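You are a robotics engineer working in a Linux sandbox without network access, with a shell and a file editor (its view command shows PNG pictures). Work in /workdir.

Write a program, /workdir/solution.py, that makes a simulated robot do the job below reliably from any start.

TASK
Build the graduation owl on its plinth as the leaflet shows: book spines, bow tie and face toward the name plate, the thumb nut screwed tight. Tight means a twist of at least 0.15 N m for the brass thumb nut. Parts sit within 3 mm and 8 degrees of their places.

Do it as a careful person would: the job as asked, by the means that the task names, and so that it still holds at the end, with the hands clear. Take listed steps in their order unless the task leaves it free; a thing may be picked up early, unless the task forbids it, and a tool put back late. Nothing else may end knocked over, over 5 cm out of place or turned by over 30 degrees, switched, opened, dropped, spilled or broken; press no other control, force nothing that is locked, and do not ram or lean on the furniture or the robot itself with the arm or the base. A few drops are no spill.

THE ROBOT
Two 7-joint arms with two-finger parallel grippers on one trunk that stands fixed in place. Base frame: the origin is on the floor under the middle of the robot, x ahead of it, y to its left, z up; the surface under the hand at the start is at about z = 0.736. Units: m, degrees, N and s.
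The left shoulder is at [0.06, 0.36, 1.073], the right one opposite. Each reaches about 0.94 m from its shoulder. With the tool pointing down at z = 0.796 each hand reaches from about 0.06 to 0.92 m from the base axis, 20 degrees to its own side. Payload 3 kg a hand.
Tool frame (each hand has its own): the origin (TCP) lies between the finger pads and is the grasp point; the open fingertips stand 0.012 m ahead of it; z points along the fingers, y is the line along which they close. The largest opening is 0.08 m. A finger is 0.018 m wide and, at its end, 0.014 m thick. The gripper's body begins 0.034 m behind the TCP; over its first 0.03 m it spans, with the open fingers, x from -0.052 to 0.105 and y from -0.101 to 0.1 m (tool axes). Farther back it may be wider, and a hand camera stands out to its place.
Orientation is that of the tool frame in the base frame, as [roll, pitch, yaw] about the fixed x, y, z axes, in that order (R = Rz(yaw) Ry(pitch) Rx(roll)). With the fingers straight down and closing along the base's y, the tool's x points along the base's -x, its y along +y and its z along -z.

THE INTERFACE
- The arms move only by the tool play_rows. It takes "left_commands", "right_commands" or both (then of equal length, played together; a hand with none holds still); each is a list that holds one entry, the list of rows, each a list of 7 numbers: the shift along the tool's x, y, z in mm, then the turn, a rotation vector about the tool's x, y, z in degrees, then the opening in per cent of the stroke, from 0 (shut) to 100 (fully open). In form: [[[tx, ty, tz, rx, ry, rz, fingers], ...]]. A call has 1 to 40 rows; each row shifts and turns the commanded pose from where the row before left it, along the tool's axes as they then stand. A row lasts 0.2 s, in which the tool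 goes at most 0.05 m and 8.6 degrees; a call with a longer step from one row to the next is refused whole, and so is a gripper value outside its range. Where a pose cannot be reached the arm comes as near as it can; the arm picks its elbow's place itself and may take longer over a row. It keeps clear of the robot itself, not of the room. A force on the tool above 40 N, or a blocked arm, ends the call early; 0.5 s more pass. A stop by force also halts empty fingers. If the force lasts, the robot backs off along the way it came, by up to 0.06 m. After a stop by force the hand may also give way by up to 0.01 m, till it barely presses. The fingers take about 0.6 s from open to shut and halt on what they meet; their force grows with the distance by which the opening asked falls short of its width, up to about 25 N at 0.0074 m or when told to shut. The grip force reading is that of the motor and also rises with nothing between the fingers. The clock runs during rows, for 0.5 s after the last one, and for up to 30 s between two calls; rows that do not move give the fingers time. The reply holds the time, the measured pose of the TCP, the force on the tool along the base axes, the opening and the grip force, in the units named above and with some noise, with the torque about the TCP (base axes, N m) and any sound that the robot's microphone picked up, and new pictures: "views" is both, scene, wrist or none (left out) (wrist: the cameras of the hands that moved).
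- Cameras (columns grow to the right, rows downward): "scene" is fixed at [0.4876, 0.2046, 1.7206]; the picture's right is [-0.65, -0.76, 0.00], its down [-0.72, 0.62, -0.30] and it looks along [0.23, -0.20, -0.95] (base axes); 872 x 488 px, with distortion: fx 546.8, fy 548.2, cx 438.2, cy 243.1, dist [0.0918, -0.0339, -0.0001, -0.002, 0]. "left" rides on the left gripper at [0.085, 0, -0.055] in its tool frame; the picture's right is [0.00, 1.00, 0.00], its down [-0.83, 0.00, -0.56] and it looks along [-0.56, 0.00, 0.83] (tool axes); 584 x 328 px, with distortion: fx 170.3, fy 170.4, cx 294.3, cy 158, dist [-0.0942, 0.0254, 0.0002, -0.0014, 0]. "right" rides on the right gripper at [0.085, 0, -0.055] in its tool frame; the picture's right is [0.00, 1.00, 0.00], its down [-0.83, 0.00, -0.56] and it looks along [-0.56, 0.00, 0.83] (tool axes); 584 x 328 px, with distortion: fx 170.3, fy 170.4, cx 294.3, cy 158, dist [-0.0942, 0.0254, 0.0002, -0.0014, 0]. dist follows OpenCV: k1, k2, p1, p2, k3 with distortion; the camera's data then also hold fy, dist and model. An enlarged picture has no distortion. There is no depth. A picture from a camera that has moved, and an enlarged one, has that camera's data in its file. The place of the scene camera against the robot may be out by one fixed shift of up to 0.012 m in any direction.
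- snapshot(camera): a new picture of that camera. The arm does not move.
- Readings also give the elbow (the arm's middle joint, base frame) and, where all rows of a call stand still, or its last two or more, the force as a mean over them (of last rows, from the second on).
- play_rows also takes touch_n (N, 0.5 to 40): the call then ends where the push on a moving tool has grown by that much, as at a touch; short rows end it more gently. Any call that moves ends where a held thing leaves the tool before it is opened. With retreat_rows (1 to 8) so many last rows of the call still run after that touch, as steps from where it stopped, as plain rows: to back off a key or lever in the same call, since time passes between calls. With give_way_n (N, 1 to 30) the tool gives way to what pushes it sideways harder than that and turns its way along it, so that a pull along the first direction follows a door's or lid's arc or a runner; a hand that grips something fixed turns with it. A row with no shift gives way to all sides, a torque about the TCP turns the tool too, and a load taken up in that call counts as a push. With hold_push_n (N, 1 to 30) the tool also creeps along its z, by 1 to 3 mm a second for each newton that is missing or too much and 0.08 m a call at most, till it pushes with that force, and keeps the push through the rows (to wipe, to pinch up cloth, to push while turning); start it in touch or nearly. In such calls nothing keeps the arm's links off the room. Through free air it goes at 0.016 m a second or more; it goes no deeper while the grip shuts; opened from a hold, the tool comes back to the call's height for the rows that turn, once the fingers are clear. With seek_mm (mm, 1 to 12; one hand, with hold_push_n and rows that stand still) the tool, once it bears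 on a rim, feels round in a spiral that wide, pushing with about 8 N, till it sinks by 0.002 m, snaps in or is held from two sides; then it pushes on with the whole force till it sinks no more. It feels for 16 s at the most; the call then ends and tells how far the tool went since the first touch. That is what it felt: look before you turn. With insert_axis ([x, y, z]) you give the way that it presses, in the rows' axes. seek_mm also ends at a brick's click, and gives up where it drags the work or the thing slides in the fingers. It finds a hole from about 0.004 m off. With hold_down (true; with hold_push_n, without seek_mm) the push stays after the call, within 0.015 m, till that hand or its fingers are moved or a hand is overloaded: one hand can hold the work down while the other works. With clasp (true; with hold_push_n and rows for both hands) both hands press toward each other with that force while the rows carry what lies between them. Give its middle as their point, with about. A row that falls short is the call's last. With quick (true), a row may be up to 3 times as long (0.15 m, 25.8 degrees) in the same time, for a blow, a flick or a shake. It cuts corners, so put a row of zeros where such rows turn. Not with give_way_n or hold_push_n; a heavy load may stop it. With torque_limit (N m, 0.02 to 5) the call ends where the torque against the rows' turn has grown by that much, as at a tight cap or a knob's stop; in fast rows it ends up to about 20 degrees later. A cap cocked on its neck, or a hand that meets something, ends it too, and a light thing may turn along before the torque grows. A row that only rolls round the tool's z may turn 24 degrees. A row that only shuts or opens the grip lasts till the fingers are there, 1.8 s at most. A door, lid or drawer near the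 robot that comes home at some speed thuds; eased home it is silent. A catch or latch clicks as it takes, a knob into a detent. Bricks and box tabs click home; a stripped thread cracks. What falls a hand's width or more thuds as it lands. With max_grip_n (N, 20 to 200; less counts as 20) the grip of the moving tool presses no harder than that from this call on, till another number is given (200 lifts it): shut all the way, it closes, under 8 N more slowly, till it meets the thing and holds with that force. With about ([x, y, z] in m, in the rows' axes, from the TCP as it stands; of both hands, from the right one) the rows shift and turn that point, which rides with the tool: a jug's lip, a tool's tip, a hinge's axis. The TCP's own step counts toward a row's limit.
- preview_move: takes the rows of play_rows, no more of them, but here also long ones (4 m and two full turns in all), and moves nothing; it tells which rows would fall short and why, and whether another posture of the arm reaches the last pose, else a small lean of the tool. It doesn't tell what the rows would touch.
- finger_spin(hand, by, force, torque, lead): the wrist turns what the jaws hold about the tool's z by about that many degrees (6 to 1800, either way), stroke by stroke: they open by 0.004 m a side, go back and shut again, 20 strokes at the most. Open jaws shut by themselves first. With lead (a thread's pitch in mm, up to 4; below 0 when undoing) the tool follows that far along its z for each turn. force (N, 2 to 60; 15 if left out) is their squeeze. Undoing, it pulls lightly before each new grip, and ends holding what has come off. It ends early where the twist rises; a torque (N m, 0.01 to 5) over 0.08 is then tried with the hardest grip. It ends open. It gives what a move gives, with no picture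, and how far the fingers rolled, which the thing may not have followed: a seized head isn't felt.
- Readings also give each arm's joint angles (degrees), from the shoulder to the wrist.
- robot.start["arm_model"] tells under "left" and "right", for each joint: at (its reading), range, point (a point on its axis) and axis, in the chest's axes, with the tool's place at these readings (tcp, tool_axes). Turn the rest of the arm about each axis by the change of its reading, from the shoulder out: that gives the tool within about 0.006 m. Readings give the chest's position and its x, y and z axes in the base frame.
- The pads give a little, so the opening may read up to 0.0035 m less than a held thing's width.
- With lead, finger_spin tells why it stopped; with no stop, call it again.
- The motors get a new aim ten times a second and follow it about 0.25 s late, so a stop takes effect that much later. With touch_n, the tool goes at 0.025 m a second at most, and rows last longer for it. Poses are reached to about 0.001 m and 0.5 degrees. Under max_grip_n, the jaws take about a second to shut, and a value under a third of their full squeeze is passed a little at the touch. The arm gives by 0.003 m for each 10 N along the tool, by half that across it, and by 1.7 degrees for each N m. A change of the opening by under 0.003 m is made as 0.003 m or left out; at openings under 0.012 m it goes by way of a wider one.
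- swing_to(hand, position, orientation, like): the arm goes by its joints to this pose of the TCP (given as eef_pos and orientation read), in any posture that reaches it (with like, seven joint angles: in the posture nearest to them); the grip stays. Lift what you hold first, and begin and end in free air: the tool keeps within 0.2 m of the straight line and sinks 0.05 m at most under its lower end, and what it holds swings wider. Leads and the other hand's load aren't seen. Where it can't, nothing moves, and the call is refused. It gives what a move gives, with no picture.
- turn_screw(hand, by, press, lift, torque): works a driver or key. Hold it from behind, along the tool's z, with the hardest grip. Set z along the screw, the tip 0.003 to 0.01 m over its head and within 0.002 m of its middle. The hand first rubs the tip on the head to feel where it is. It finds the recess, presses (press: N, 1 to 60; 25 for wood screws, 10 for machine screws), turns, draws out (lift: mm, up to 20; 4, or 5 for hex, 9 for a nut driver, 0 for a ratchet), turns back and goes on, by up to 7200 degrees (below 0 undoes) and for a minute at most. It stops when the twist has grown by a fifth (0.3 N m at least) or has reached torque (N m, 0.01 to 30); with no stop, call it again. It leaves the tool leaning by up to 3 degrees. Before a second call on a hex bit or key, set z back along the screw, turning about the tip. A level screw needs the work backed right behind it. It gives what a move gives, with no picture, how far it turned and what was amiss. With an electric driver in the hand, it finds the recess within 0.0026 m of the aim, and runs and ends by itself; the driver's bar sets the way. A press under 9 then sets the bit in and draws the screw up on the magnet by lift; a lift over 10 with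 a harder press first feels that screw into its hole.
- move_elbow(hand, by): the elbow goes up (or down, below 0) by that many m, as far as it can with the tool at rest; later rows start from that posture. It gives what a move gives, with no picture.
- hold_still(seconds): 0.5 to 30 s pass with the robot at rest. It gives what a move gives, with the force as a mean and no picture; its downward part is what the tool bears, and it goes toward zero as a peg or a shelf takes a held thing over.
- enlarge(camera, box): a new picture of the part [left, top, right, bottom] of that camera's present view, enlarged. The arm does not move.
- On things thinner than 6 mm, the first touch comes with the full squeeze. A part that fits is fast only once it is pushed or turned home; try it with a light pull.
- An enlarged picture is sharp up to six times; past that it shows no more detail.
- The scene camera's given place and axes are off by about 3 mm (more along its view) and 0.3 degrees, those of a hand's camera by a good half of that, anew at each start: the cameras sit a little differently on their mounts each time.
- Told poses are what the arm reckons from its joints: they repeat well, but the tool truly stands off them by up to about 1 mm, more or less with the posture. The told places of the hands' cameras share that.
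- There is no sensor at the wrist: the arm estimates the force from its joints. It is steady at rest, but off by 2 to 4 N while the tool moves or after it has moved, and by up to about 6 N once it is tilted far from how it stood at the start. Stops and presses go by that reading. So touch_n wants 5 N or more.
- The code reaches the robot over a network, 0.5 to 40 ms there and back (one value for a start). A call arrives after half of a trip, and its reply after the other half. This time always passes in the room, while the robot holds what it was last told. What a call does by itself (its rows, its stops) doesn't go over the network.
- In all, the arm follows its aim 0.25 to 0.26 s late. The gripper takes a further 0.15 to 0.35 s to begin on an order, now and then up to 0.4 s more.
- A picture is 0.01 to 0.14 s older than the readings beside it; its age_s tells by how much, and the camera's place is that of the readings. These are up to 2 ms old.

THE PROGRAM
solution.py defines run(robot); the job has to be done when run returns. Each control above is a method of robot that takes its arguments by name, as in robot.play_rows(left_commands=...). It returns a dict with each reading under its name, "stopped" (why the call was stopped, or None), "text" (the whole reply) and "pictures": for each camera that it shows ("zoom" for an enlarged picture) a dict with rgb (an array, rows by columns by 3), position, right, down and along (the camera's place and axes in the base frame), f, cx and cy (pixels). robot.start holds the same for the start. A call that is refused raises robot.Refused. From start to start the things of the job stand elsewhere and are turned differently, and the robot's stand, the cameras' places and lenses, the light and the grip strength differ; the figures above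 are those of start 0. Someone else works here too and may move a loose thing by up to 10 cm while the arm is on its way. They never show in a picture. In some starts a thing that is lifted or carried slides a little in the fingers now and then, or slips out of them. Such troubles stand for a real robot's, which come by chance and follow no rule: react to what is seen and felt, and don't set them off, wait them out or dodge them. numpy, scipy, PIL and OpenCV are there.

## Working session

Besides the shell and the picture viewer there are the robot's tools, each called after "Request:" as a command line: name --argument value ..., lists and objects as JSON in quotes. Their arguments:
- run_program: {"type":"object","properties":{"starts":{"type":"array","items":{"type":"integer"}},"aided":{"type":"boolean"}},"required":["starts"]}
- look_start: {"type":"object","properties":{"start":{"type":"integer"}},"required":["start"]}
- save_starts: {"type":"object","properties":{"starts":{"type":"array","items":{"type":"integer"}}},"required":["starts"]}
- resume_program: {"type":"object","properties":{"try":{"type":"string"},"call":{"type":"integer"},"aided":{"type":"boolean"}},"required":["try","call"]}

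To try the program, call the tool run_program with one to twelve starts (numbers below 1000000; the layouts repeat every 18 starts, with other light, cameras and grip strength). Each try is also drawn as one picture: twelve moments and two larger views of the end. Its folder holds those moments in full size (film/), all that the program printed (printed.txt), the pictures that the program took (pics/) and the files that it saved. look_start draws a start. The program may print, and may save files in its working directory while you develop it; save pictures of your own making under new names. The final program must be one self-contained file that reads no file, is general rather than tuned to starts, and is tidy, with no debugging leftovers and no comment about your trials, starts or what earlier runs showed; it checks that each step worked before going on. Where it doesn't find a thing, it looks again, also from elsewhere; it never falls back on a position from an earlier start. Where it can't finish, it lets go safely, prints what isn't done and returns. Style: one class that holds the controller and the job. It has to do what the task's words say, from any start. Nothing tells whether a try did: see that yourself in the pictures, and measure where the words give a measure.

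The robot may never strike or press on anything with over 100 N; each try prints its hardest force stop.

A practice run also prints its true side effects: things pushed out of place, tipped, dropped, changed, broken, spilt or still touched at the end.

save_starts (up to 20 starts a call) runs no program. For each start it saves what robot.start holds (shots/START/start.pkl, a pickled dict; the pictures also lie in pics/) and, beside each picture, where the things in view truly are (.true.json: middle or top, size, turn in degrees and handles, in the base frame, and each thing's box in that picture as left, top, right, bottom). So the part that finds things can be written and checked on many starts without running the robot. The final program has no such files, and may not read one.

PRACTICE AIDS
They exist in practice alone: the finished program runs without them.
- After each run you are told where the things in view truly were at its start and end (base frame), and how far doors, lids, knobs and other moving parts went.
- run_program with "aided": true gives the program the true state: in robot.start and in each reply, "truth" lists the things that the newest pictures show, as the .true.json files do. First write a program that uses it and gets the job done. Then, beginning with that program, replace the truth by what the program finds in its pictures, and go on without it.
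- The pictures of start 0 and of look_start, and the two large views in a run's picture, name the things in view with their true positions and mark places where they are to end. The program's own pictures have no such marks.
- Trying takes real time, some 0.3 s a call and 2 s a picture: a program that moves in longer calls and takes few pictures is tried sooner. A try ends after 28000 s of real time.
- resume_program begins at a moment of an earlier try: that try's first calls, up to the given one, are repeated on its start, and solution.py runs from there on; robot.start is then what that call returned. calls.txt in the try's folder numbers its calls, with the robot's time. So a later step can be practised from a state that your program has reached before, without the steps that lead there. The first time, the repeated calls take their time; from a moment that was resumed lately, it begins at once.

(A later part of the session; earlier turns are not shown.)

```bash
cd /workdir && sed -n 290,640p src/f_job.py
```

```text
                    doubtful += [name] * bool(name != "leaflet" and (quality < 0.95 or lead < 200))
        return doubtful

    def find(self, name, views):
        """The best candidate for a thing and its grade."""
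        if name == "leaflet":
            return find_leaflet(views, self.table.z)
        (form, others), found, guesses = self.single_out(name), [(-1, None)], []
        if name == "tassel" and "stand" in self.known:
            guesses += [self.known["stand"] @ PEG @ turn(Z, yaw) for yaw in range(0, 360, 10)]
        if name in self.handled and name in SEATS and "plinth" in self.known:
            step = 10 if name == "tassel" else 180 if "wing" in name else 90
            guesses += [self.known["plinth"] @ turn(Z, yaw) @ OWL[name] @ at(z=4 * (name == "nut"))
                        for yaw in range(0, SYMMETRY.get(name, 360), step)]
        if guesses:
            found.append(locate(name, guesses, best_views(views, guesses[-1][:3, 3], 5), others, 3 * MM))
        for rests, handicap in ((RESTS[name][:1], 0), (RESTS[name][1:], 0.1)):
            if rests and max(quality for quality, _ in found) < (SURE if name in self.handled else FOUND + 0.05):
                quality, pose = search(name, form, views, self.table, self.known, rests)
                found.append((quality - handicap, pose))
        return max(found, key=lambda pair: pair[0])

    def note_room(self, doubtful):
        """Takes what covers the table and is none of the known things for a low obstacle, higher
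        in its middle, and the room for free to a little beyond the things that are sure."""
        unknown = self.table.covered & (widen(relief(self.things()), 15 * MM) == 0)
        unknown = ndimage.binary_opening(unknown, np.ones((9, 9)))
        heights = np.where(ndimage.distance_transform_edt(unknown) * CELL > 28 * MM, 50, 32)
        self.clutter = np.dstack([GRID, self.table.z + heights * MM])[unknown][::3]
        for form, pose in self.things("leaflet", *doubtful):
            if pose[2, 3] < self.table.z + 0.05:
                self.wall = max(self.wall, placed(pose, form.corners)[:, 1].max() + 0.23)
                self.sites.append(pose[:2, 3])

    def hidden(self, hand, tool, points, *but):
        """The share of some points that a hand's camera would not see from a pose of its tool."""
        arm = self.arms[hand]
        things = [(fingers_shape(round(self.opening(hand))), tool), *self.things(*but, self.held and self.held.name)]
        if self.held:
            things.append((SHAPES[self.held.name], tool @ self.held.pose))
        eye, pixels = (tool @ arm.mount)[:3, 3], self.pixels(hand, tool, points)
        outside = ((pixels < 10) | (pixels > np.array(arm.picture["rgb"].shape[1::-1]) - 10)).any(1)
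        return (outside | (cast(things, eye, points - eye)[0] < 0.99)).mean()

    def look_at(self, name, bearing, dip=45):
        """A close view of a thing, as nearly as can be from a bearing in its own axes or the opposite one."""
        form, pose = SHAPES[name], self.known[name]
        points, middle = placed(pose, form.corners), placed(pose, form.middle[None])[0]
        wanted, options = (level(pose) @ turn(Z, bearing))[:3, 1], []
        for hand in [self.held.hand] if self.held else HANDS:
            arm = self.arms[hand]
            back = shift(*-placed(arm.mount, np.array([(0, -0.2, 1)]) * (0.12 + 1.3 * form.radius))[0])
            tools = np.array([shift(*middle) @ turn(Z, yaw) @ DOWN @ turn(Y, dip - 67) @ back for yaw in range(0, 360, 15)])
            tools = tools[np.isfinite(self.effort(hand, tools))]
            for tool, height in zip(tools, self.headroom(hand, tools, 20 * MM)):
                rise = height - tool[2, 3]
                tool = shift(z=rise) @ tool
                options.append((self.effort(hand, tool) + 4 * abs(tool[:3, 1] @ wanted) + 30 * rise
                                + 10 * self.hidden(hand, tool, points, name, *self.built)
                                + 3 * gap(tool, arm.aim)[0] + gap(tool, arm.aim)[1] / 100, hand, tool))
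        cost, hand, tool = min(options, key=lambda option: option[0], default=(np.inf, None, None))
        if not np.isfinite(cost):
            return []
        self.travel(hand, tool)
        return [self.close_up(hand, name, PALETTE)]

    def examine(self, name):
        """Measures a thing from two sides, and forgets it if it is not there."""
        views = self.look_at(name, 30) + self.look_at(name, -30)
        if not views:
            return
        form, pose = SHAPES[name], self.known[name]
        guesses = [pose @ turn(Z, yaw) for yaw in (-20, 0, 20)]
        if "wing" in name or name == "collar":
            guesses += turned_about(name, placed(pose, form.solids[0].corners).mean(0)[:2], self.table.z, RESTS[name])
        quality, pose = locate(name, guesses, views, self.things(name), 6 * MM)
        if quality < FOUND:
            self.forget(name)
            return
        self.note(name, settle(name, pose, self.table.z))

    def measure(self, name, views, slack=(4, 4, 1, 0.5, 0.5, 10), turns=(0,)):
        """Measures a thing near its known place."""
        form, others = SHAPES[name], self.things(name)
        starts = [self.known[name] @ turn(Z, yaw) for yaw in turns]
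        quality, pose = max((grade(form, start, views, others, slack) for start in starts), key=lambda pair: pair[0])
        if quality < SURE:
            start = sweep(form, starts, views, 10 * MM, others)[0][1]
            quality, pose = max((quality, pose), grade(form, start, views, others, slack), key=lambda pair: pair[0])
        if quality < FOUND:
            raise RuntimeError(f"the {name} is not where it was")
        self.note(name, pose)

    def check_surroundings(self, hand, point):
        """Makes sure that the loose things round a point have not been moved."""
        view = self.overview(hand, sharp=False)
        for name in set(self.known) - {"leaflet", *self.built, *self.suspects}:
            (form, others), pose = self.single_out(name), self.known[name]
            score, area = colour_score(form, pose, view, box(1, 1, 0)[::2] * 2 * MM, others)
            if norm(pose[:3, 3] - point) < 0.22 and area > form.radius ** 2 / 3 and score.max() < -0.3 * area:
                if grade(form, pose, [self.close_up(hand, name)], others, (3, 3, 1, 1, 1, 5))[0] < FOUND / 2:
                    self.suspects.add(name)
                    raise RuntimeError(f"the {name} is not where it was")

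    def screened(self, hand, tool, name, pose):
        """The share of a thing at a pose that other things hide from a hand's camera."""
        eye, skin = (tool @ self.arms[hand].mount)[:3, 3], SHAPES[name].skin
        return (cast(self.single_out(name)[1], eye, placed(pose, skin[::len(skin) // 150]) - eye)[0] < 0.95).mean()

    def check_grasp(self):
        """Measures the thing in the hand. Tells whether it has stayed put since the last look."""
        held = self.held
        form, tool, others = SHAPES[held.name], self.tool(held.hand), self.things(held.name)
        if self.screened(held.hand, tool, held.name, tool @ held.pose) > 0.4:
            return True
        views = [self.close_up(held.hand, held.name)]

        def attempt(start, slack):
            quality, pose = grade(form, tool @ start, views, others, slack, 3 * MM, tool)
            return quality, inv(tool) @ pose

        quality, pose = attempt(held.prior, (1, 1, 1, 1.5, 3, 2))
        if quality < held.quality - 0.15 or not near(pose, held.prior, 1.5 * MM, 3):
            sinks = [shift(*-tool[2, :3] * depth * MM) for depth in (0, 4, 8)]
            starts = [pose] + [sink @ turn(Y, angle) @ held.prior for sink in sinks for angle in (-24, -12, 0, 12, 24)]
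            loose, slid = max((attempt(start, (4, 1, 4, 4, 12, 4)) for start in starts), key=lambda pair: pair[0])
            if loose > max(quality, FOUND - 0.1) + 0.1:
                quality, pose, held.prior = loose, slid, slid
        held.quality = quality
        if quality < FAINT:
            raise RuntimeError(f"the {held.name} has turned in the hand")
        tip, degrees = (at(TAB, 0, 30), 6) if "wing" in held.name else (np.eye(4), 2.5)
        steady, held.pose = near(pose @ tip, held.pose @ tip, 1.2 * MM, degrees), pose
        self.note(held.name, tool @ pose)
        return steady

    def sight(self, over, name, marks):
        """Measures a thing from two places beside a pose of the loaded hand, with the same turn of
        the hand, and then takes the hand there. Each of the marks is a set of points to zoom in on."""
        hand, views, rays = self.held.hand, [], []
        tool, spot = over @ inv(self.held.pose), placed(self.known[name], marks[0])
        tools = np.array([shift(*move * MM) @ tool for move in lathe([(35, 15), (60, 15), (85, 25), (60, 50)], 12)])
        tools[:, 2, 3] = self.headroom(hand, tools)
        eyes = (tools @ self.arms[hand].mount)[:, :3, 3] - spot.mean(0)
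        costs = (self.effort(hand, tools) + 20 * norm(eyes, axis=1)
                 + [15 * self.hidden(hand, option, spot, name) for option in tools])
        for _ in range(2):
            best = np.argmin(costs + sum(12 * np.maximum(0.7 - norm(unit(eyes) - ray, axis=1), 0) for ray in rays))
            rays.append(unit(eyes[best]))
            self.travel(hand, tools[best])
            for mark in marks:
                views.append(self.zoom(hand, placed(self.known[name], mark)))
                views[-1].screens.append((SHAPES[self.held.name], self.known[self.held.name]))
        self.measure(name, views, (3, 3, 2, 0.2, 0.2, 4))
        self.check_grasp()
        return views

    # ------------------------------------------------------------ planning

    def elbow_room(self, hand, tool, width, cloud):
        """What it costs to have the hand at a pose among other things, and how wide it may open there."""
        for cost, extra, margin in ((0, 14, 7), (2, 11, 4), (5, 8, 1.5)):
            if rise_needed(self.arm_at(hand, tool, width + extra), cloud, self.table.z - margin * MM, margin * MM) <= 0:
                return cost, width + extra
        return np.inf, width + extra

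    def fall(self, hand, tool, width, cloud, margin=3):
        """How far above a pose the hand has to stop and let go, to keep its palm clear by a margin."""
        return max(0, rise_needed([(PALM, tool)], cloud, self.table.z, margin * MM), *(
            rise_needed(self.arm_at(hand, tool, opening), cloud, self.table.z, MM) for opening in (width, width + 12)))

    def contortion(self, hand, tool):
        """What it costs an arm to come down to a tool pose from its first posture; 0 if no joint nears its end."""
        model, over, best = self.arms[hand].model, at(z=100) @ tool, np.inf
        for way in swings(self.chest @ kinematics(model, np.array(model["at"]))[0], over):
            miss, spare, _ = rehearse(model, model["at"], inv(self.chest) @ [*way[::2], blend(over, tool, 0.5), tool])
            best = min(best, max(0, miss[-3:].max() / MM - 2) + max(0, 4 - spare[-3:, 3:].min()))
            if not best:
                break
        return best

    def appeal(self, name):
        """For each cell of the table, the room that a thing has there and how handy the place is."""
        own = widen(relief([(SHAPES[name], self.known[name])]), 8 * MM) > 0
        taken = relief(self.single_out(name)[1]) > 0
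        room = ndimage.distance_transform_edt((self.table.bare | own & (not self.held)) & ~taken) * CELL
        merit = np.minimum(room, 0.09) - 0.25 * abs(GRID[..., 0] - 0.66) - 0.08 * abs(GRID[..., 1])
        return room, merit - norm(GRID - np.clip(GRID, np.min(self.sites, 0), np.max(self.sites, 0)), axis=-1)

    def free_spots(self, name, count):
        """Well spread places on the bare table with room for a thing."""
        (room, merit), spots = self.appeal(name), []
        merit[room < SHAPES[name].radius + 6 * MM] = -np.inf
        while len(spots) < count and np.isfinite(merit.max()):
            spots.append(GRID[np.unravel_index(merit.argmax(), merit.shape)])
            merit[norm(GRID - spots[-1], axis=-1) < 0.08] = -np.inf
        return spots

    def stops(self, name):
        """Places where a part may be put down to be gripped anew, and what each costs."""
        if "wing" in name:
            prices = [9, 3, 2, 5, 5]
            hooks = [self.known["stand"] @ at(0, -30, 58) @ hook for hook in HOOKS if "stand" in self.known]
        else:
            prices, hooks = [0] + [3] * (8 if self.known[name][2, 2] < 0.9 else 0), []
        places = [(hook, 1) for hook in hooks] + [
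            (place, price) for spot in self.free_spots(name, 5) for rest, price in zip(RESTS[name], prices)
            for place in turned_about(name, spot, self.table.z, [rest])[::2]]
        return [place for place, _ in places], [price for _, price in places]

    def rate(self, grips, places):
        """For each place of a thing, each hand and each grip: the arm's effort there and on its way up."""
        places, poses = np.reshape(places, (-1, 4, 4)), np.array([grip.pose for grip in grips])
        lowest = np.transpose([(placed(grip.pose, hand_shape(min(80, round(grip.width + 8))).corners)
                                @ places[:, 2, :3].T).min(0) + places[:, 2, 3] for grip in grips])
        place, grip = np.nonzero(lowest > self.table.z)
        tools, costs = places[place] @ poses[grip], np.full((len(places), 2, len(grips)), np.inf)
        lifted = tools.copy()
        lifted[:, 2, 3] = self.table.z + (POST + 40) * MM
        for side, hand in enumerate(HANDS):
            costs[place, side, grip] = np.maximum(self.effort(hand, tools), self.effort(hand, lifted))
        return costs.reshape(len(places), 2 * len(grips))

    def plan(self, name, goals):
        """The cheapest way to bring a thing to one of some poses: its cost and its first move."""
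        held, cloud = self.held, self.cloud(name)
        grips = GRIPS[name] + ([Record(pose=inv(held.pose), width=held.width, cost=0)] if held else [])
        options = [(hand, grip) for hand in HANDS for grip in grips]
        gripping = np.array([grip.cost + 3 * self.tried[hand, id(grip)] for hand, grip in options], float)
        places, checked = [self.known[name], *goals], set()
        costs = self.rate(grips, places)
        if held:
            costs[0] = [0 if hand == held.hand and grip is grips[-1] else np.inf for hand, grip in options]
            gripping[len(grips) - 1::len(grips)] = np.inf
            checked.add((0, costs[0].argmin()))
        ends, direct = 1 + len(goals), True
        while True:
            cost, route = cheapest_route(costs[0] + (0 if held else gripping), costs[ends:], costs[1:ends], gripping)
            if direct and cost > 9:
                stops, prices = self.stops(name)
                costs = np.vstack([costs, self.rate(grips, stops) + np.reshape(prices, (-1, 1)) / 2])
                places, direct = places + stops, False
                continue
            if not np.isfinite(cost):
                return Record(cost=cost)
            visits = [0] + [ends + stop for _, stop in route[:-1]] + [1 + route[-1][1]]
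            fresh = {(place, option) for k, (option, _) in enumerate(route) for place in visits[k:k + 2]} - checked
            if not fresh:
                hand, grip = options[route[0][0]]
                return Record(cost=cost, hand=hand, grip=grip, goal=places[visits[1]], last=len(route) == 1)
            for place, option in fresh:
                costs[place, option] += self.hindrance(name, places[place], *options[option], cloud, 0 < place < ends)
            checked |= fresh

    def hindrance(self, name, place, hand, grip, cloud, final):
        """What the things around and the ends of the joints add to the cost of a grip on a thing at a place."""
        tool, jaws = place @ grip.pose, hand_shape(min(80, round(grip.width + 8)))
        if rise_needed([(jaws, tool)], placed(place, SHAPES[name].skin), 0, 0.5 * MM) > 0:
            return np.inf
        if final and name == "nut" and tool[2, 2] > -0.997:
            return np.inf
        margin = 10 if "wing" in name and not self.held else 3  # a wing turns a little as it is gripped
        cost = (self.fall(hand, tool, grip.width, cloud, margin) / FALLS.get(name, 3) / MM if final
                else self.elbow_room(hand, tool, grip.width, cloud)[0])
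        if cost < 50:
            cost += 20 * max(0, self.screened(hand, at(z=20) @ tool, name, at(z=20) @ place) - 0.1 - 0.3 * final * ("wing" not in name))
            cost += self.contortion(hand, tool)
        return cost

    def plan_slide(self, name):
        """A hand, the pose of its shut fingers on top of a part, and a free way to slide the part to a handier place."""
        form, pose, cloud = SHAPES[name], self.known[name], self.cloud(name)
        skin, top = placed(pose, form.skin), placed(pose, form.solids[2 * (name == "collar")].corners).mean(0)
        tools = [shift(*top) @ turn(Z, yaw) @ DOWN @ turn(Y, lean) @ at(9 * np.sign(lean), 0, -12)
                 for yaw in range(0, 360, 20) for lean in (0, 25, -25, 45)]
        tools = np.array([shift(z=rise_needed([(hand_shape(0), tool)], skin, 0, 0)) @ tool for tool in tools])
        moves = lathe([(30, 0), (50, 0), (75, 0), (100, 0)]) * MM
        cells = (top[1::-1] + moves[None, :, 1::-1] - GRID[0, 0, ::-1]) / CELL
        room, merit = (sample(layer, cells)[0] for layer in self.appeal(name))
        for move in moves[np.argsort(-merit)][room[np.argsort(-merit)] > form.radius / 2]:
            steps = [shift(*move * share) for share in np.linspace(0, 1, 6)]
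            if rise_needed([(form, step @ pose) for step in steps[1:]], cloud, 0, MM) > 0:
                continue
            costs = np.array([self.effort(hand, tools) + self.effort(hand, steps[-1] @ tools) for hand in HANDS])
            for side, k in sorted(np.argwhere(np.isfinite(costs)), key=lambda index: costs[tuple(index)]):
                swept = [piece for step in steps for piece in self.arm_at(HANDS[side], step @ tools[k], 0)]
                if rise_needed(swept, cloud, self.table.z, 3 * MM) <= 0 and self.contortion(HANDS[side], tools[k]) < 1:
                    return Record(hand=HANDS[side], touch=inv(pose) @ tools[k], move=steps[-1])
        return None

    # ------------------------------------------------------------ handling

    def slide_out(self, name):
        """Draws a part that is hard to grip over the table, under the shut fingertips. Tells whether it could."""
        slide = self.plan_slide(name)
        if not slide:
            return False
        self.arms[slide.hand].jaws = 0
        self.travel(slide.hand, at(z=60) @ self.known[name] @ slide.touch)
        self.measure(name, [self.close_up(slide.hand, name)], (4, 4, 0.5, 0.5, 0.5, 10))
        tool = self.known[name] @ slide.touch
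        self.reach(slide.hand, [at(z=20) @ tool, at(z=5) @ tool], touch_n=TOUCH)
        self.follow(slide.hand, [at(z=-4) @ tool], pace=2)
        self.follow(slide.hand, [at(z=-2) @ slide.move @ tool], touch_n=2 * TOUCH)
        self.note(name, shift(*(self.tool(slide.hand) - tool)[:2, 3]) @ self.known[name])
        self.follow(slide.hand, [at(z=50) @ self.tool(slide.hand)], pace=15)
        self.arms[slide.hand].jaws = 80
        self.examine(name)
        return True

    def approach(self, name, hand, grip):
        """Looks at a thing and puts the open fingers round it, unless it is too far from where it was taken to be."""
        planned, views = self.known[name], []
        self.arms[hand].jaws = min(80, self.elbow_room(hand, planned @ grip.pose, grip.width, self.cloud(name))[1])
        self.travel(hand, at(z=100) @ planned @ grip.pose)
        self.check_surroundings(hand, planned[:3, 3])
        slack = (4, 4, 2, 4, 4, 10) if "wing" in name or planned[2, 2] < 0.999 else (4, 4, 2, 0.5, 0.5, 10)
        views.append(self.close_up(hand, name))
        self.measure(name, views, slack, (-10, 0, 10))
        if not near(self.known[name], planned, 7 * MM, 15):
            return False
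        self.travel(hand, at(z=45) @ self.known[name] @ grip.pose)
        views.append(self.close_up(hand, name))
        self.measure(name, views, slack, (-6, 0, 6))
        if grade(SHAPES[name], self.known[name], views[1:], self.things(name), (1, 1, 1, 1, 1, 2))[0] < FAINT:
            raise RuntimeError(f"the {name} has just been moved")
        if "book" in name and abs(self.known[name][2, 3] - self.table.z) < 5 * MM:
            self.shift_table(self.known[name][2, 3] - self.table.z)
        self.note(name, settle(name, self.known[name], self.table.z))
        self.tried[hand, id(grip)] += 1
        self.reach(hand, [at(z=height) @ self.known[name] @ grip.pose for height in (30, 0)], touch_n=TOUCH)
        return True

    def pick(self, name, hand, grip):
        """Grips a thing and lifts it."""
        if not self.approach(name, hand, grip):
            return
        pose = self.known[name]
        self.set_jaws(hand, 0)
        if abs(self.opening(hand) + 1 - grip.width) > 5:
            raise RuntimeError(f"the fingers did not close on the {name} as they should")
        prior = inv(self.tool(hand)) @ pose
        self.held = Record(name=name, hand=hand, width=grip.width, prior=prior, pose=prior, quality=SURE)
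        self.handled.add(name)
        self.table.bare |= widen(relief([(SHAPES[name], pose)], self.table.z + 5 * MM), 5 * MM) > 0
        self.reach(hand, [at(z=20) @ pose @ grip.pose], pace=8)
        self.check_grasp()

    def lower(self, goal, height, touch=TOUCH):
        """Brings the held thing gently to a height in millimetres over a pose, or till it touches.
        Gives the height that it got to."""
```

```bash
cd /workdir && cat src/c_see.py src/d_find.py
```

```text
def likeness(rgb, limits):
    """How well colours agree with a paint's limits, from 0 to 1."""
    hue, saturation, value = np.moveaxis(cv2.cvtColor(rgb, cv2.COLOR_RGB2HSV), -1, 0)
    middle, spread, pale, rich, dark, bright = np.moveaxis(limits, -1, 0)
    slack = np.minimum.reduce([1.2 - abs((hue - middle + 180) % 360 - 180) / spread,
                               (saturation - pale) / (0.01 + 0.25 * pale) + (pale == 0),
                               (rich - saturation) / (0.03 + 0.12 * rich) + (rich == 1),
                               (value - dark) / (0.03 + 0.2 * dark), (bright - value) / (0.2 * bright)])
    return np.clip(0.5 + slack, 0, 1)


def painted(view, paint, pixels):
    """The likeness of a paint at some pixels of a view."""
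    if paint not in view.maps:
        glint = 0.5 * (view.rgb[..., 1] > 1.25) if paint == PAINT["brass"] else 0
        view.maps[paint] = np.uint8(255 * np.maximum(likeness(view.rgb, view.palette[paint]), glint))
    return sample(view.maps[paint], pixels) / np.float32(255)


def unscreened(view, pixels):
    """1 for pixels at which a view shows the room, 0 where it shows nothing or the robot's own hand."""
    if "open" not in view.maps:
        mask = (view.rgb.max(-1) > 0).astype(np.uint8)
        for form, pose in view.screens:
            for piece in form.solids:
                outline = np.clip(project(view, placed(pose, piece.corners)), -1e4, 1e4)
                cv2.fillConvexPoly(mask, cv2.convexHull(outline.astype(np.int32)), 0)
        view.maps["open"] = cv2.erode(mask, np.ones((5, 5)))
    return np.float32(sample(view.maps["open"], pixels))


# ---------------------------------------------------------------- finding and measuring

def colour_score(form, pose, view, moves=np.zeros((1, 3)), others=(), cells=26):
    """Compares a shape's paints with a view, at each of some small moves. Gives the area that
    agrees less the area that does not, for each move, and the area in sight."""
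    middle = placed(pose, form.middle[None])
    depth = (middle[0] - view.position) @ view.axes[2]
    if depth < 0.03:
        return np.zeros(len(moves)), 0.0
    outline = np.clip(project(view, placed(pose, form.corners)), -0.2 * view.size, 1.2 * view.size)
    cell = max(np.sqrt(np.prod(np.ptp(outline, axis=0))) / cells, 0.7)
    low, high = outline.min(0) - 2.5 * cell, outline.max(0) + 3 * cell
    pixels = np.stack(np.meshgrid(*[np.arange(a, b, cell) for a, b in zip(low, high)]), -1)
    rays = rays_at(view, pixels.reshape(-1, 2))
    reach, paint, _ = cast([(form, pose)], view.position, rays)
    clear = cast(others, view.position, rays)[0] >= reach
    paint, clear = paint.reshape(pixels.shape[:2]), clear.reshape(pixels.shape[:2])
    around = ndimage.binary_dilation(paint >= 0, iterations=3) & ~ndimage.binary_dilation(paint >= 0)
    slides = (project(view, middle + moves) - project(view, middle))[:, None]
    main, score, area = form.solids[0].paint, np.zeros(len(moves)), 0.0
    for colour in np.unique(paint):
        chosen = clear & (around if colour < 0 else paint == colour)
        if colour == PAINT["any"] or not chosen.any():
            continue
        spots = pixels[chosen] + slides
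        seen = unscreened(view, spots)
        if colour < 0:
            score -= (seen * painted(view, main, spots)).sum(1) * (paint >= 0).sum() / around.sum()
            continue
        seen *= 0.3 if colour == PAINT["white"] else 1  # the table passes for white as well
        area += seen.sum(1).mean()
        if colour == PAINT["hole"]:
            score += 2 * (seen * (1 - 2 * painted(view, main, spots))).sum(1)
        else:
            score += (seen * (2 * painted(view, colour, spots) - 1)).sum(1)
    size = (cell / view.f) ** 2 * depth ** 3 / norm(middle[0] - view.position)
    return score * size, area * size


def agreement(form, pose, views, others=(), cells=26):
    """colour_score summed over views."""
    pairs = [colour_score(form, pose, view, others=others, cells=cells) for view in views]
    return sum(score[0] for score, _ in pairs), sum(area for _, area in pairs) + 1e-9


def sweep(form, poses, views, span, others=()):
    """Slides each pose over the table to where the colours agree best; best first."""
    steps = np.linspace(-span, span, 11)
    moves = np.array([(x, y, 0) for x in steps for y in steps])
    found, areas = [], []
    for pose in poses:
        pairs = [colour_score(form, pose, view, moves, others, 18) for view in views]
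        score = sum(s for s, _ in pairs)
        areas.append(sum(a for _, a in pairs))
        found.append((score.max(), shift(*moves[score.argmax()]) @ pose))
    return sorted(((s / (np.mean(areas) + 1e-9), p) for s, p in found), key=lambda pair: -pair[0])


def visible_edges(form, pose, view, others, most=350):
    """Points on those edges of a shape that a view should show, their normals in the picture
    and the paints on their two sides."""
    points = placed(pose, form.rim[:, 0])
    along, first, second = (form.rim[:, k] @ pose[:3, :3].T for k in (1, 2, 3))
    rays = unit(points - view.position)
    a, b = dot(first, rays), dot(second, rays)
    shown = (a * b < 0) | ((dot(first, second) < 0.8) & (np.maximum(a, b) < -0.05))
    keep = np.flatnonzero(shown & within(view, project(view, points), 4))
    keep = keep[::len(keep) // most + 1]
    points, along = points[keep], along[keep]
    pixels = project(view, points)
    across = unit(project(view, points + along * MM) - pixels)[:, ::-1] * (1, -1)
    depth = (points - view.position) @ view.axes[2]
    aside = across * (view.f * MM / depth)[:, None]
    rays = rays_at(view, np.vstack([pixels - 0.25 * aside, pixels + 0.25 * aside, pixels]))
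    reach, paint, normal = (np.split(v, 3) for v in cast([(form, pose)], view.position, rays))
    rays = rays_at(view, np.vstack([pixels - 1.2 * aside, pixels + 1.2 * aside]))
    front, behind = (np.split(v, 2) for v in cast([*others, *view.screens], view.position, rays)[:2])
    step = abs(np.minimum(reach[0], 9) - np.minimum(reach[1], 9)) > 2.5 * MM
    keep = ((reach[2] > depth - 0.4 * MM) & (np.minimum(*front) > depth - 4 * MM)
            & ((paint[0] != paint[1]) | (dot(normal[0], normal[1]) < 0.9) | step))
    wooden = (np.array(paint[:2]) < 0) & (np.array(behind) == PAINT["wood"])  # much like a wing in colour
    return points[keep], across[keep], *np.where(wooden, behind, paint[:2])[:, keep]


def edge_marks(form, pose, view, others, reach):
    """Looks across each visible edge for steps in the picture. Gives, a row for each point:
    how the point moves with the pose, where the steps lie (both in pixels), how well each
    step suits the edge, the pixels to a metre and the error to expect in pixels."""
    points, across, before, after = visible_edges(form, pose, view, others)
    if len(points) < 6:
        return None
    local = (points - view.position) @ view.axes.T
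    scale, pixels = view.f / local[:, 2], project(view, points)
    half = int(min(reach * np.median(scale), 60)) + 7
    line = pixels[:, None] + np.arange(-half, half + 1)[:, None] * across[:, None]
    sideways = across[:, None, ::-1] * (1, -1)
    rgb = sum(sample(view.rgb, line + k * sideways) for k in (-1.5, 0, 1.5)) / 3
    smooth = ndimage.gaussian_filter1d(rgb, 1.0, axis=1)
    slope = ndimage.gaussian_filter1d(rgb, 1.0, axis=1, order=1)
    steep, contrast = norm(slope, axis=-1), norm(slope / (smooth + 0.15), axis=-1)
    known = [((p >= 0) & (p < PAINT["hole"]))[:, None] for p in (before, after)]
    first, second = (likeness(rgb, view.palette[paint, None]) for paint in (before, after))
    suits = ((0.25 + 0.75 * np.where(known[0], first, 1 - second)[:, :-6])
             * (0.25 + 0.75 * np.where(known[1], second, 1 - first)[:, 6:]))
    left, mid, right = steep[:, 2:-4], steep[:, 3:-3], steep[:, 4:-2]
    crisp = contrast[:, 3:-3] ** 2 / (contrast[:, 3:-3] ** 2 + 0.05 ** 2)
    worth = suits * crisp * (mid > left) * (mid >= right) * within(view, line[:, 3:-3], 3)
    where = np.arange(3 - half, half - 2) + np.clip((right - left) / (4 * mid - 2 * left - 2 * right + 1e-9), -1, 1)
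    best = np.argsort(-worth, axis=1)[:, :4]
    push = scale[:, None] * np.c_[across, -dot(across, local[:, :2]) / local[:, 2]] @ view.axes
    lever = np.cross(points - placed(pose, form.middle[None]), push)
    noise = np.sqrt(0.8 ** 2 + (0.002 * view.f) ** 2 + (0.2 * MM * scale) ** 2)
    return np.c_[push, lever], np.take_along_axis(where, best, 1), np.take_along_axis(worth, best, 1), scale, noise


def fit(form, pose, views, slack, others=(), reach=4 * MM, frame=np.eye(4)):
    """Moves a shape till its edges lie on those of the views. slack is how far it is expected to
    be off: along (mm) and about (degrees) the frame's axes. Gives the pose and the share of
    the edges that were found."""
    start, share, axes = pose, 0.0, np.kron(np.eye(2), frame[:3, :3])
    stiffness = axes / np.r_[np.multiply(slack[:3], MM), np.radians(slack[3:])] ** 2 @ axes.T
    for reach in (reach, max(reach / 2.5, 1.2 * MM), 0.8 * MM):
        marks = [m for m in (edge_marks(form, pose, view, others, reach) for view in views) if m]
        if not marks:
            return pose, 0.0
        rates, where, worth, scale, noise = (np.concatenate(column) for column in zip(*marks))
        middle = placed(pose, form.middle[None])[0]
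        off = np.r_[middle - placed(start, form.middle[None])[0], np.radians(rotvec(pose @ inv(start)))]
        step = np.zeros(6)
        for width in np.geomspace(0.6 * reach, 0.1 * MM, 10):
            blur = np.hypot(noise, width * scale)
            odds = worth * np.exp(-0.5 * ((where - (rates @ step)[:, None]) / blur[:, None]) ** 2)
            total = odds.sum(1) + 1e-9
            weight = total / (total + 0.3) / (blur * noise) * min(1, 40 * len(marks) / len(scale))
            step = np.linalg.solve(rates.T * weight @ rates + stiffness,
                                   rates.T @ (weight * dot(odds, where) / total) - stiffness @ off)
        pose = shift(*(middle + step[:3])) @ turn(np.degrees(step[3:])) @ shift(*-middle) @ pose
        share = odds.max(1).mean()
    return pose, share


def settle(name, pose, table):
    """The resting pose that a measured pose is close to, else that pose itself."""
    form = SHAPES[name]
    up = max((pose[:3, :3] @ rest[2, :3] for rest in RESTS[name]), key=lambda axis: axis[2])
    middle = placed(pose, form.middle[None])[0]
    flat = shift(*middle) @ turn(np.cross(up, Z), np.degrees(1)) @ shift(*-middle) @ pose
    over = placed(flat, form.corners)[:, 2].min() - table
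    return shift(z=-over) @ flat if up[2] > 0.997 and abs(over) < 3 * MM else pose


def grade(form, pose, views, others, slack, reach=4 * MM, frame=np.eye(4)):
    """Fits a pose and rates it by its edges and its colours: about 1 to 1.7 for the real thing."""
    pose, share = fit(form, pose, views, slack, others, reach, frame)
    score, area = agreement(form, pose, views, others)
    return 1.5 * share + 0.6 * score / area, pose


def locate(name, guesses, views, others, span, form=None):
    """The best fit of a thing among rough guesses that may be off by span, and its grade."""
    form, tried, starts = form or SHAPES[name], [], []
    slack = (8, 8, 3, 12, 12, 20) if "wing" in name else (8, 8, 1, 1, 1, 20)
    ranked = sweep(form, guesses, views, span, others)
    for score, pose in ranked:
        if len(tried) < 6 and score > max(ranked[0][0] - 0.3, -0.3) and not any(near(pose, p, 1, 20) for p in starts):
            starts.append(pose)
            tried.append(grade(form, pose, views, others, slack, max(5 * MM, form.radius / 16)))
    quality, pose = max(tried, key=lambda pair: pair[0], default=(-1, guesses[0]))
    if quality > 0.5 and name in LOOK_ALIKE:
        return grade(form, facing(name, form, pose, views, others)[0], views, others, slack)
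    return quality, pose


def facing(name, form, pose, views, others):
    """Of the turns in which a thing looks much alike, the one that the views favour, and the
    area in square millimetres by which they do."""
    poses = [pose @ turn(Z, angle) for angle in range(0, 360, LOOK_ALIKE[name])]
    scores = [agreement(form, p, views, others, 70)[0] for p in poses]
    return poses[int(np.argmax(scores))], np.diff(sorted(scores))[-1] / MM ** 2


def ground_map(views, paint, height, stride=1):
    """For each view and each cell of the table, the likeness of a paint at that height, and
    whether the view shows the cell."""
    points = np.dstack([GRID[::stride, ::stride], np.full(GRID[::stride, ::stride].shape[:2], height)])
    pixels = [project(view, points) for view in views]
    return (np.array([painted(view, paint, p) for view, p in zip(views, pixels)]),
            np.array([unscreened(view, p) for view, p in zip(views, pixels)]))


def consensus(views, paint, height, stride=1):
    like, seen = ground_map(views, paint, height, stride)
    return ((like * seen).sum(0) / np.maximum(seen.sum(0), min(2, len(views)))) ** 3


def table_height(views):
    """The height at which the views agree on the books, made exact by their edges."""
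    books = [name for name in SHAPES if "book" in name]
    heights = np.arange(0.66, 0.84, 0.004)
    overlap = [sum(consensus(views, SHAPES[name].solids[0].paint, z, 2).sum() for name in books) for z in heights]
    rough, found = map_table(views, heights[np.argmax(overlap)] - 14 * MM), []
    for name in books:
        quality, pose = search(name, SHAPES[name], views, rough, {}, RESTS[name][:1])
        if quality > 0.5:
            quality, pose = grade(SHAPES[name], pose, views, (), (8, 8, 15, 0.2, 0.2, 5), 6 * MM)
            found += [pose[2, 3]] * bool(quality > FOUND)
    return float(np.median(found)) if found else None


def map_table(views, height):
    """The table's height and maps of it: what some view shows in its grey, what is bare table,
    what is bulky or lies off the table, and what is covered but has table before and beside it."""
    like, seen = ground_map(views, PAINT["table"], height)
    clear = (like * seen).max(0)
    bulky = cv2.morphologyEx(np.uint8(clear < 0.5), cv2.MORPH_OPEN, np.ones((44, 44)))
    bulky = ndimage.binary_fill_holes(cv2.morphologyEx(bulky, cv2.MORPH_CLOSE, np.ones((44, 44))))
    patches = ndimage.label(widen(np.uint8(clear < 0.5), 12 * MM) == 0)[0]
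    bare = widen(np.uint8(patches == 1 + np.bincount(patches.ravel(), minlength=2)[1:].argmax()), 12 * MM)
    covered = np.maximum.accumulate(bare, 0) & np.maximum.accumulate(bare[:, ::-1], 1)[:, ::-1] & ~bare
    return Record(z=height, clear=clear, bare=bare > 0, bulky=widen(np.uint8(bulky), 8 * MM) > 0,
                  covered=covered > 0)


def search(name, form, views, table, known, rests):
    """Looks for a thing all over the table, away from the known things."""
    seed = form.solids[0]
    centre = seed.corners.mean(0)
    radius = norm((seed.corners - centre)[:, :2], axis=1).max() / CELL
    like = consensus(views, seed.paint, table.z + np.median([placed(r, centre[None])[0, 2] for r in rests]))
    like[table.bulky] = 0
    others = [(SHAPES[other], pose) for other, pose in known.items()]
    like[widen(relief(others, below=table.z + 20 * MM), 10 * MM) > 0] = 0
    y, x = np.ogrid[-40:41, -40:41]
    ring = (abs(np.hypot(x, y) - radius - 4) < 2).astype(np.float32)
    merit = (ndimage.gaussian_filter(like, 0.4 * radius) - cv2.filter2D(like, -1, ring / ring.sum())) \
        * cv2.filter2D(table.clear, -1, ring / ring.sum()) ** 2
    peaks = np.argwhere((merit == ndimage.maximum_filter(merit, 15)) & (merit > 0.02))
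    best = (-1, None)
    for i, j in sorted(peaks, key=lambda peak: -merit[tuple(peak)])[:4]:
        closest = best_views(views, np.r_[GRID[i, j], table.z + 15 * MM])
        quality, pose = locate(name, turned_about(name, GRID[i, j], table.z, rests), closest, others, 11 * MM, form)
        middle = placed(pose, form.middle[None])
        if quality > best[0] and all(norm(placed(p, f.middle[None]) - middle) > 15 * MM for f, p in others):
            best = quality, pose
        if best[0] > SURE:
            break
    return best


def best_views(views, point, count=3):
    """The nearest views that show a point."""
    showing = [view for view in views if unscreened(view, project(view, point + box(1, 1, 1) * 15 * MM)).mean() > 0.7]
    return sorted(showing, key=lambda view: norm(view.position - point))[:count] or views[:1]


def turned_about(name, place, table, rests):
    """Poses of a thing in all its turns, with its main piece over a place on the table."""
    centre = SHAPES[name].solids[0].corners.mean(0)
    poses = [turn(Z, yaw) @ rest for rest in rests
             for yaw in range(0, SYMMETRY.get(name, 360) if abs(rest[2, 2]) > 0.99 else 360, 15)]
    return [shift(*(place - placed(pose, centre[None])[0, :2]), table) @ pose for pose in poses]


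def find_leaflet(views, table):
    """The leaflet, from the near edges of paper-coloured areas that the views agree on."""
    paper = ndimage.uniform_filter(consensus(views, PAINT["paper"], table + 10 * MM) ** 0.3, (9, 130))
    rise = (paper - np.roll(paper, 9, axis=0)) * (GRID[..., 0] < 1.05)
    peaks = np.argwhere((rise == ndimage.maximum_filter(rise, 50)) & (rise > 0))
    found = [(-1, None)]
    for peak in sorted(map(tuple, peaks), key=lambda peak: -rise[peak])[:4]:
        guesses = [shift(*GRID[peak], table) @ turn(Z, yaw) for yaw in range(-110, -69, 4)]
        rough = sweep(SHAPES["leaflet"], guesses, views, 60 * MM)[0][1]
        found.append(locate("leaflet", [rough @ turn(Z, yaw) for yaw in (-4, -2, 0, 2, 4)], views, (), 20 * MM))
    return max(found, key=lambda pair: pair[0])


def widen(heights, margin):
    size = 2 * int(round(margin / CELL)) + 1
    return cv2.dilate(heights, cv2.getStructuringElement(cv2.MORPH_ELLIPSE, (size, size)))


def relief(things, below=np.inf):
    """The height of (shape, pose) pairs over each cell of the table's grid; 0 where there is none."""
    heights = np.zeros(GRID.shape[:2], np.float32)
    pieces = [placed(pose, piece.corners) for form, pose in things for piece in form.solids]
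    for corners in sorted(pieces, key=lambda c: c[:, 2].max()):
        if corners[:, 2].min() < below:
            cells = np.round((corners[:, 1::-1] - GRID[0, 0, ::-1]) / CELL * 16).astype(np.int32)
            cv2.fillConvexPoly(heights, cv2.convexHull(cells), float(corners[:, 2].max()), shift=4)
    return heights
```

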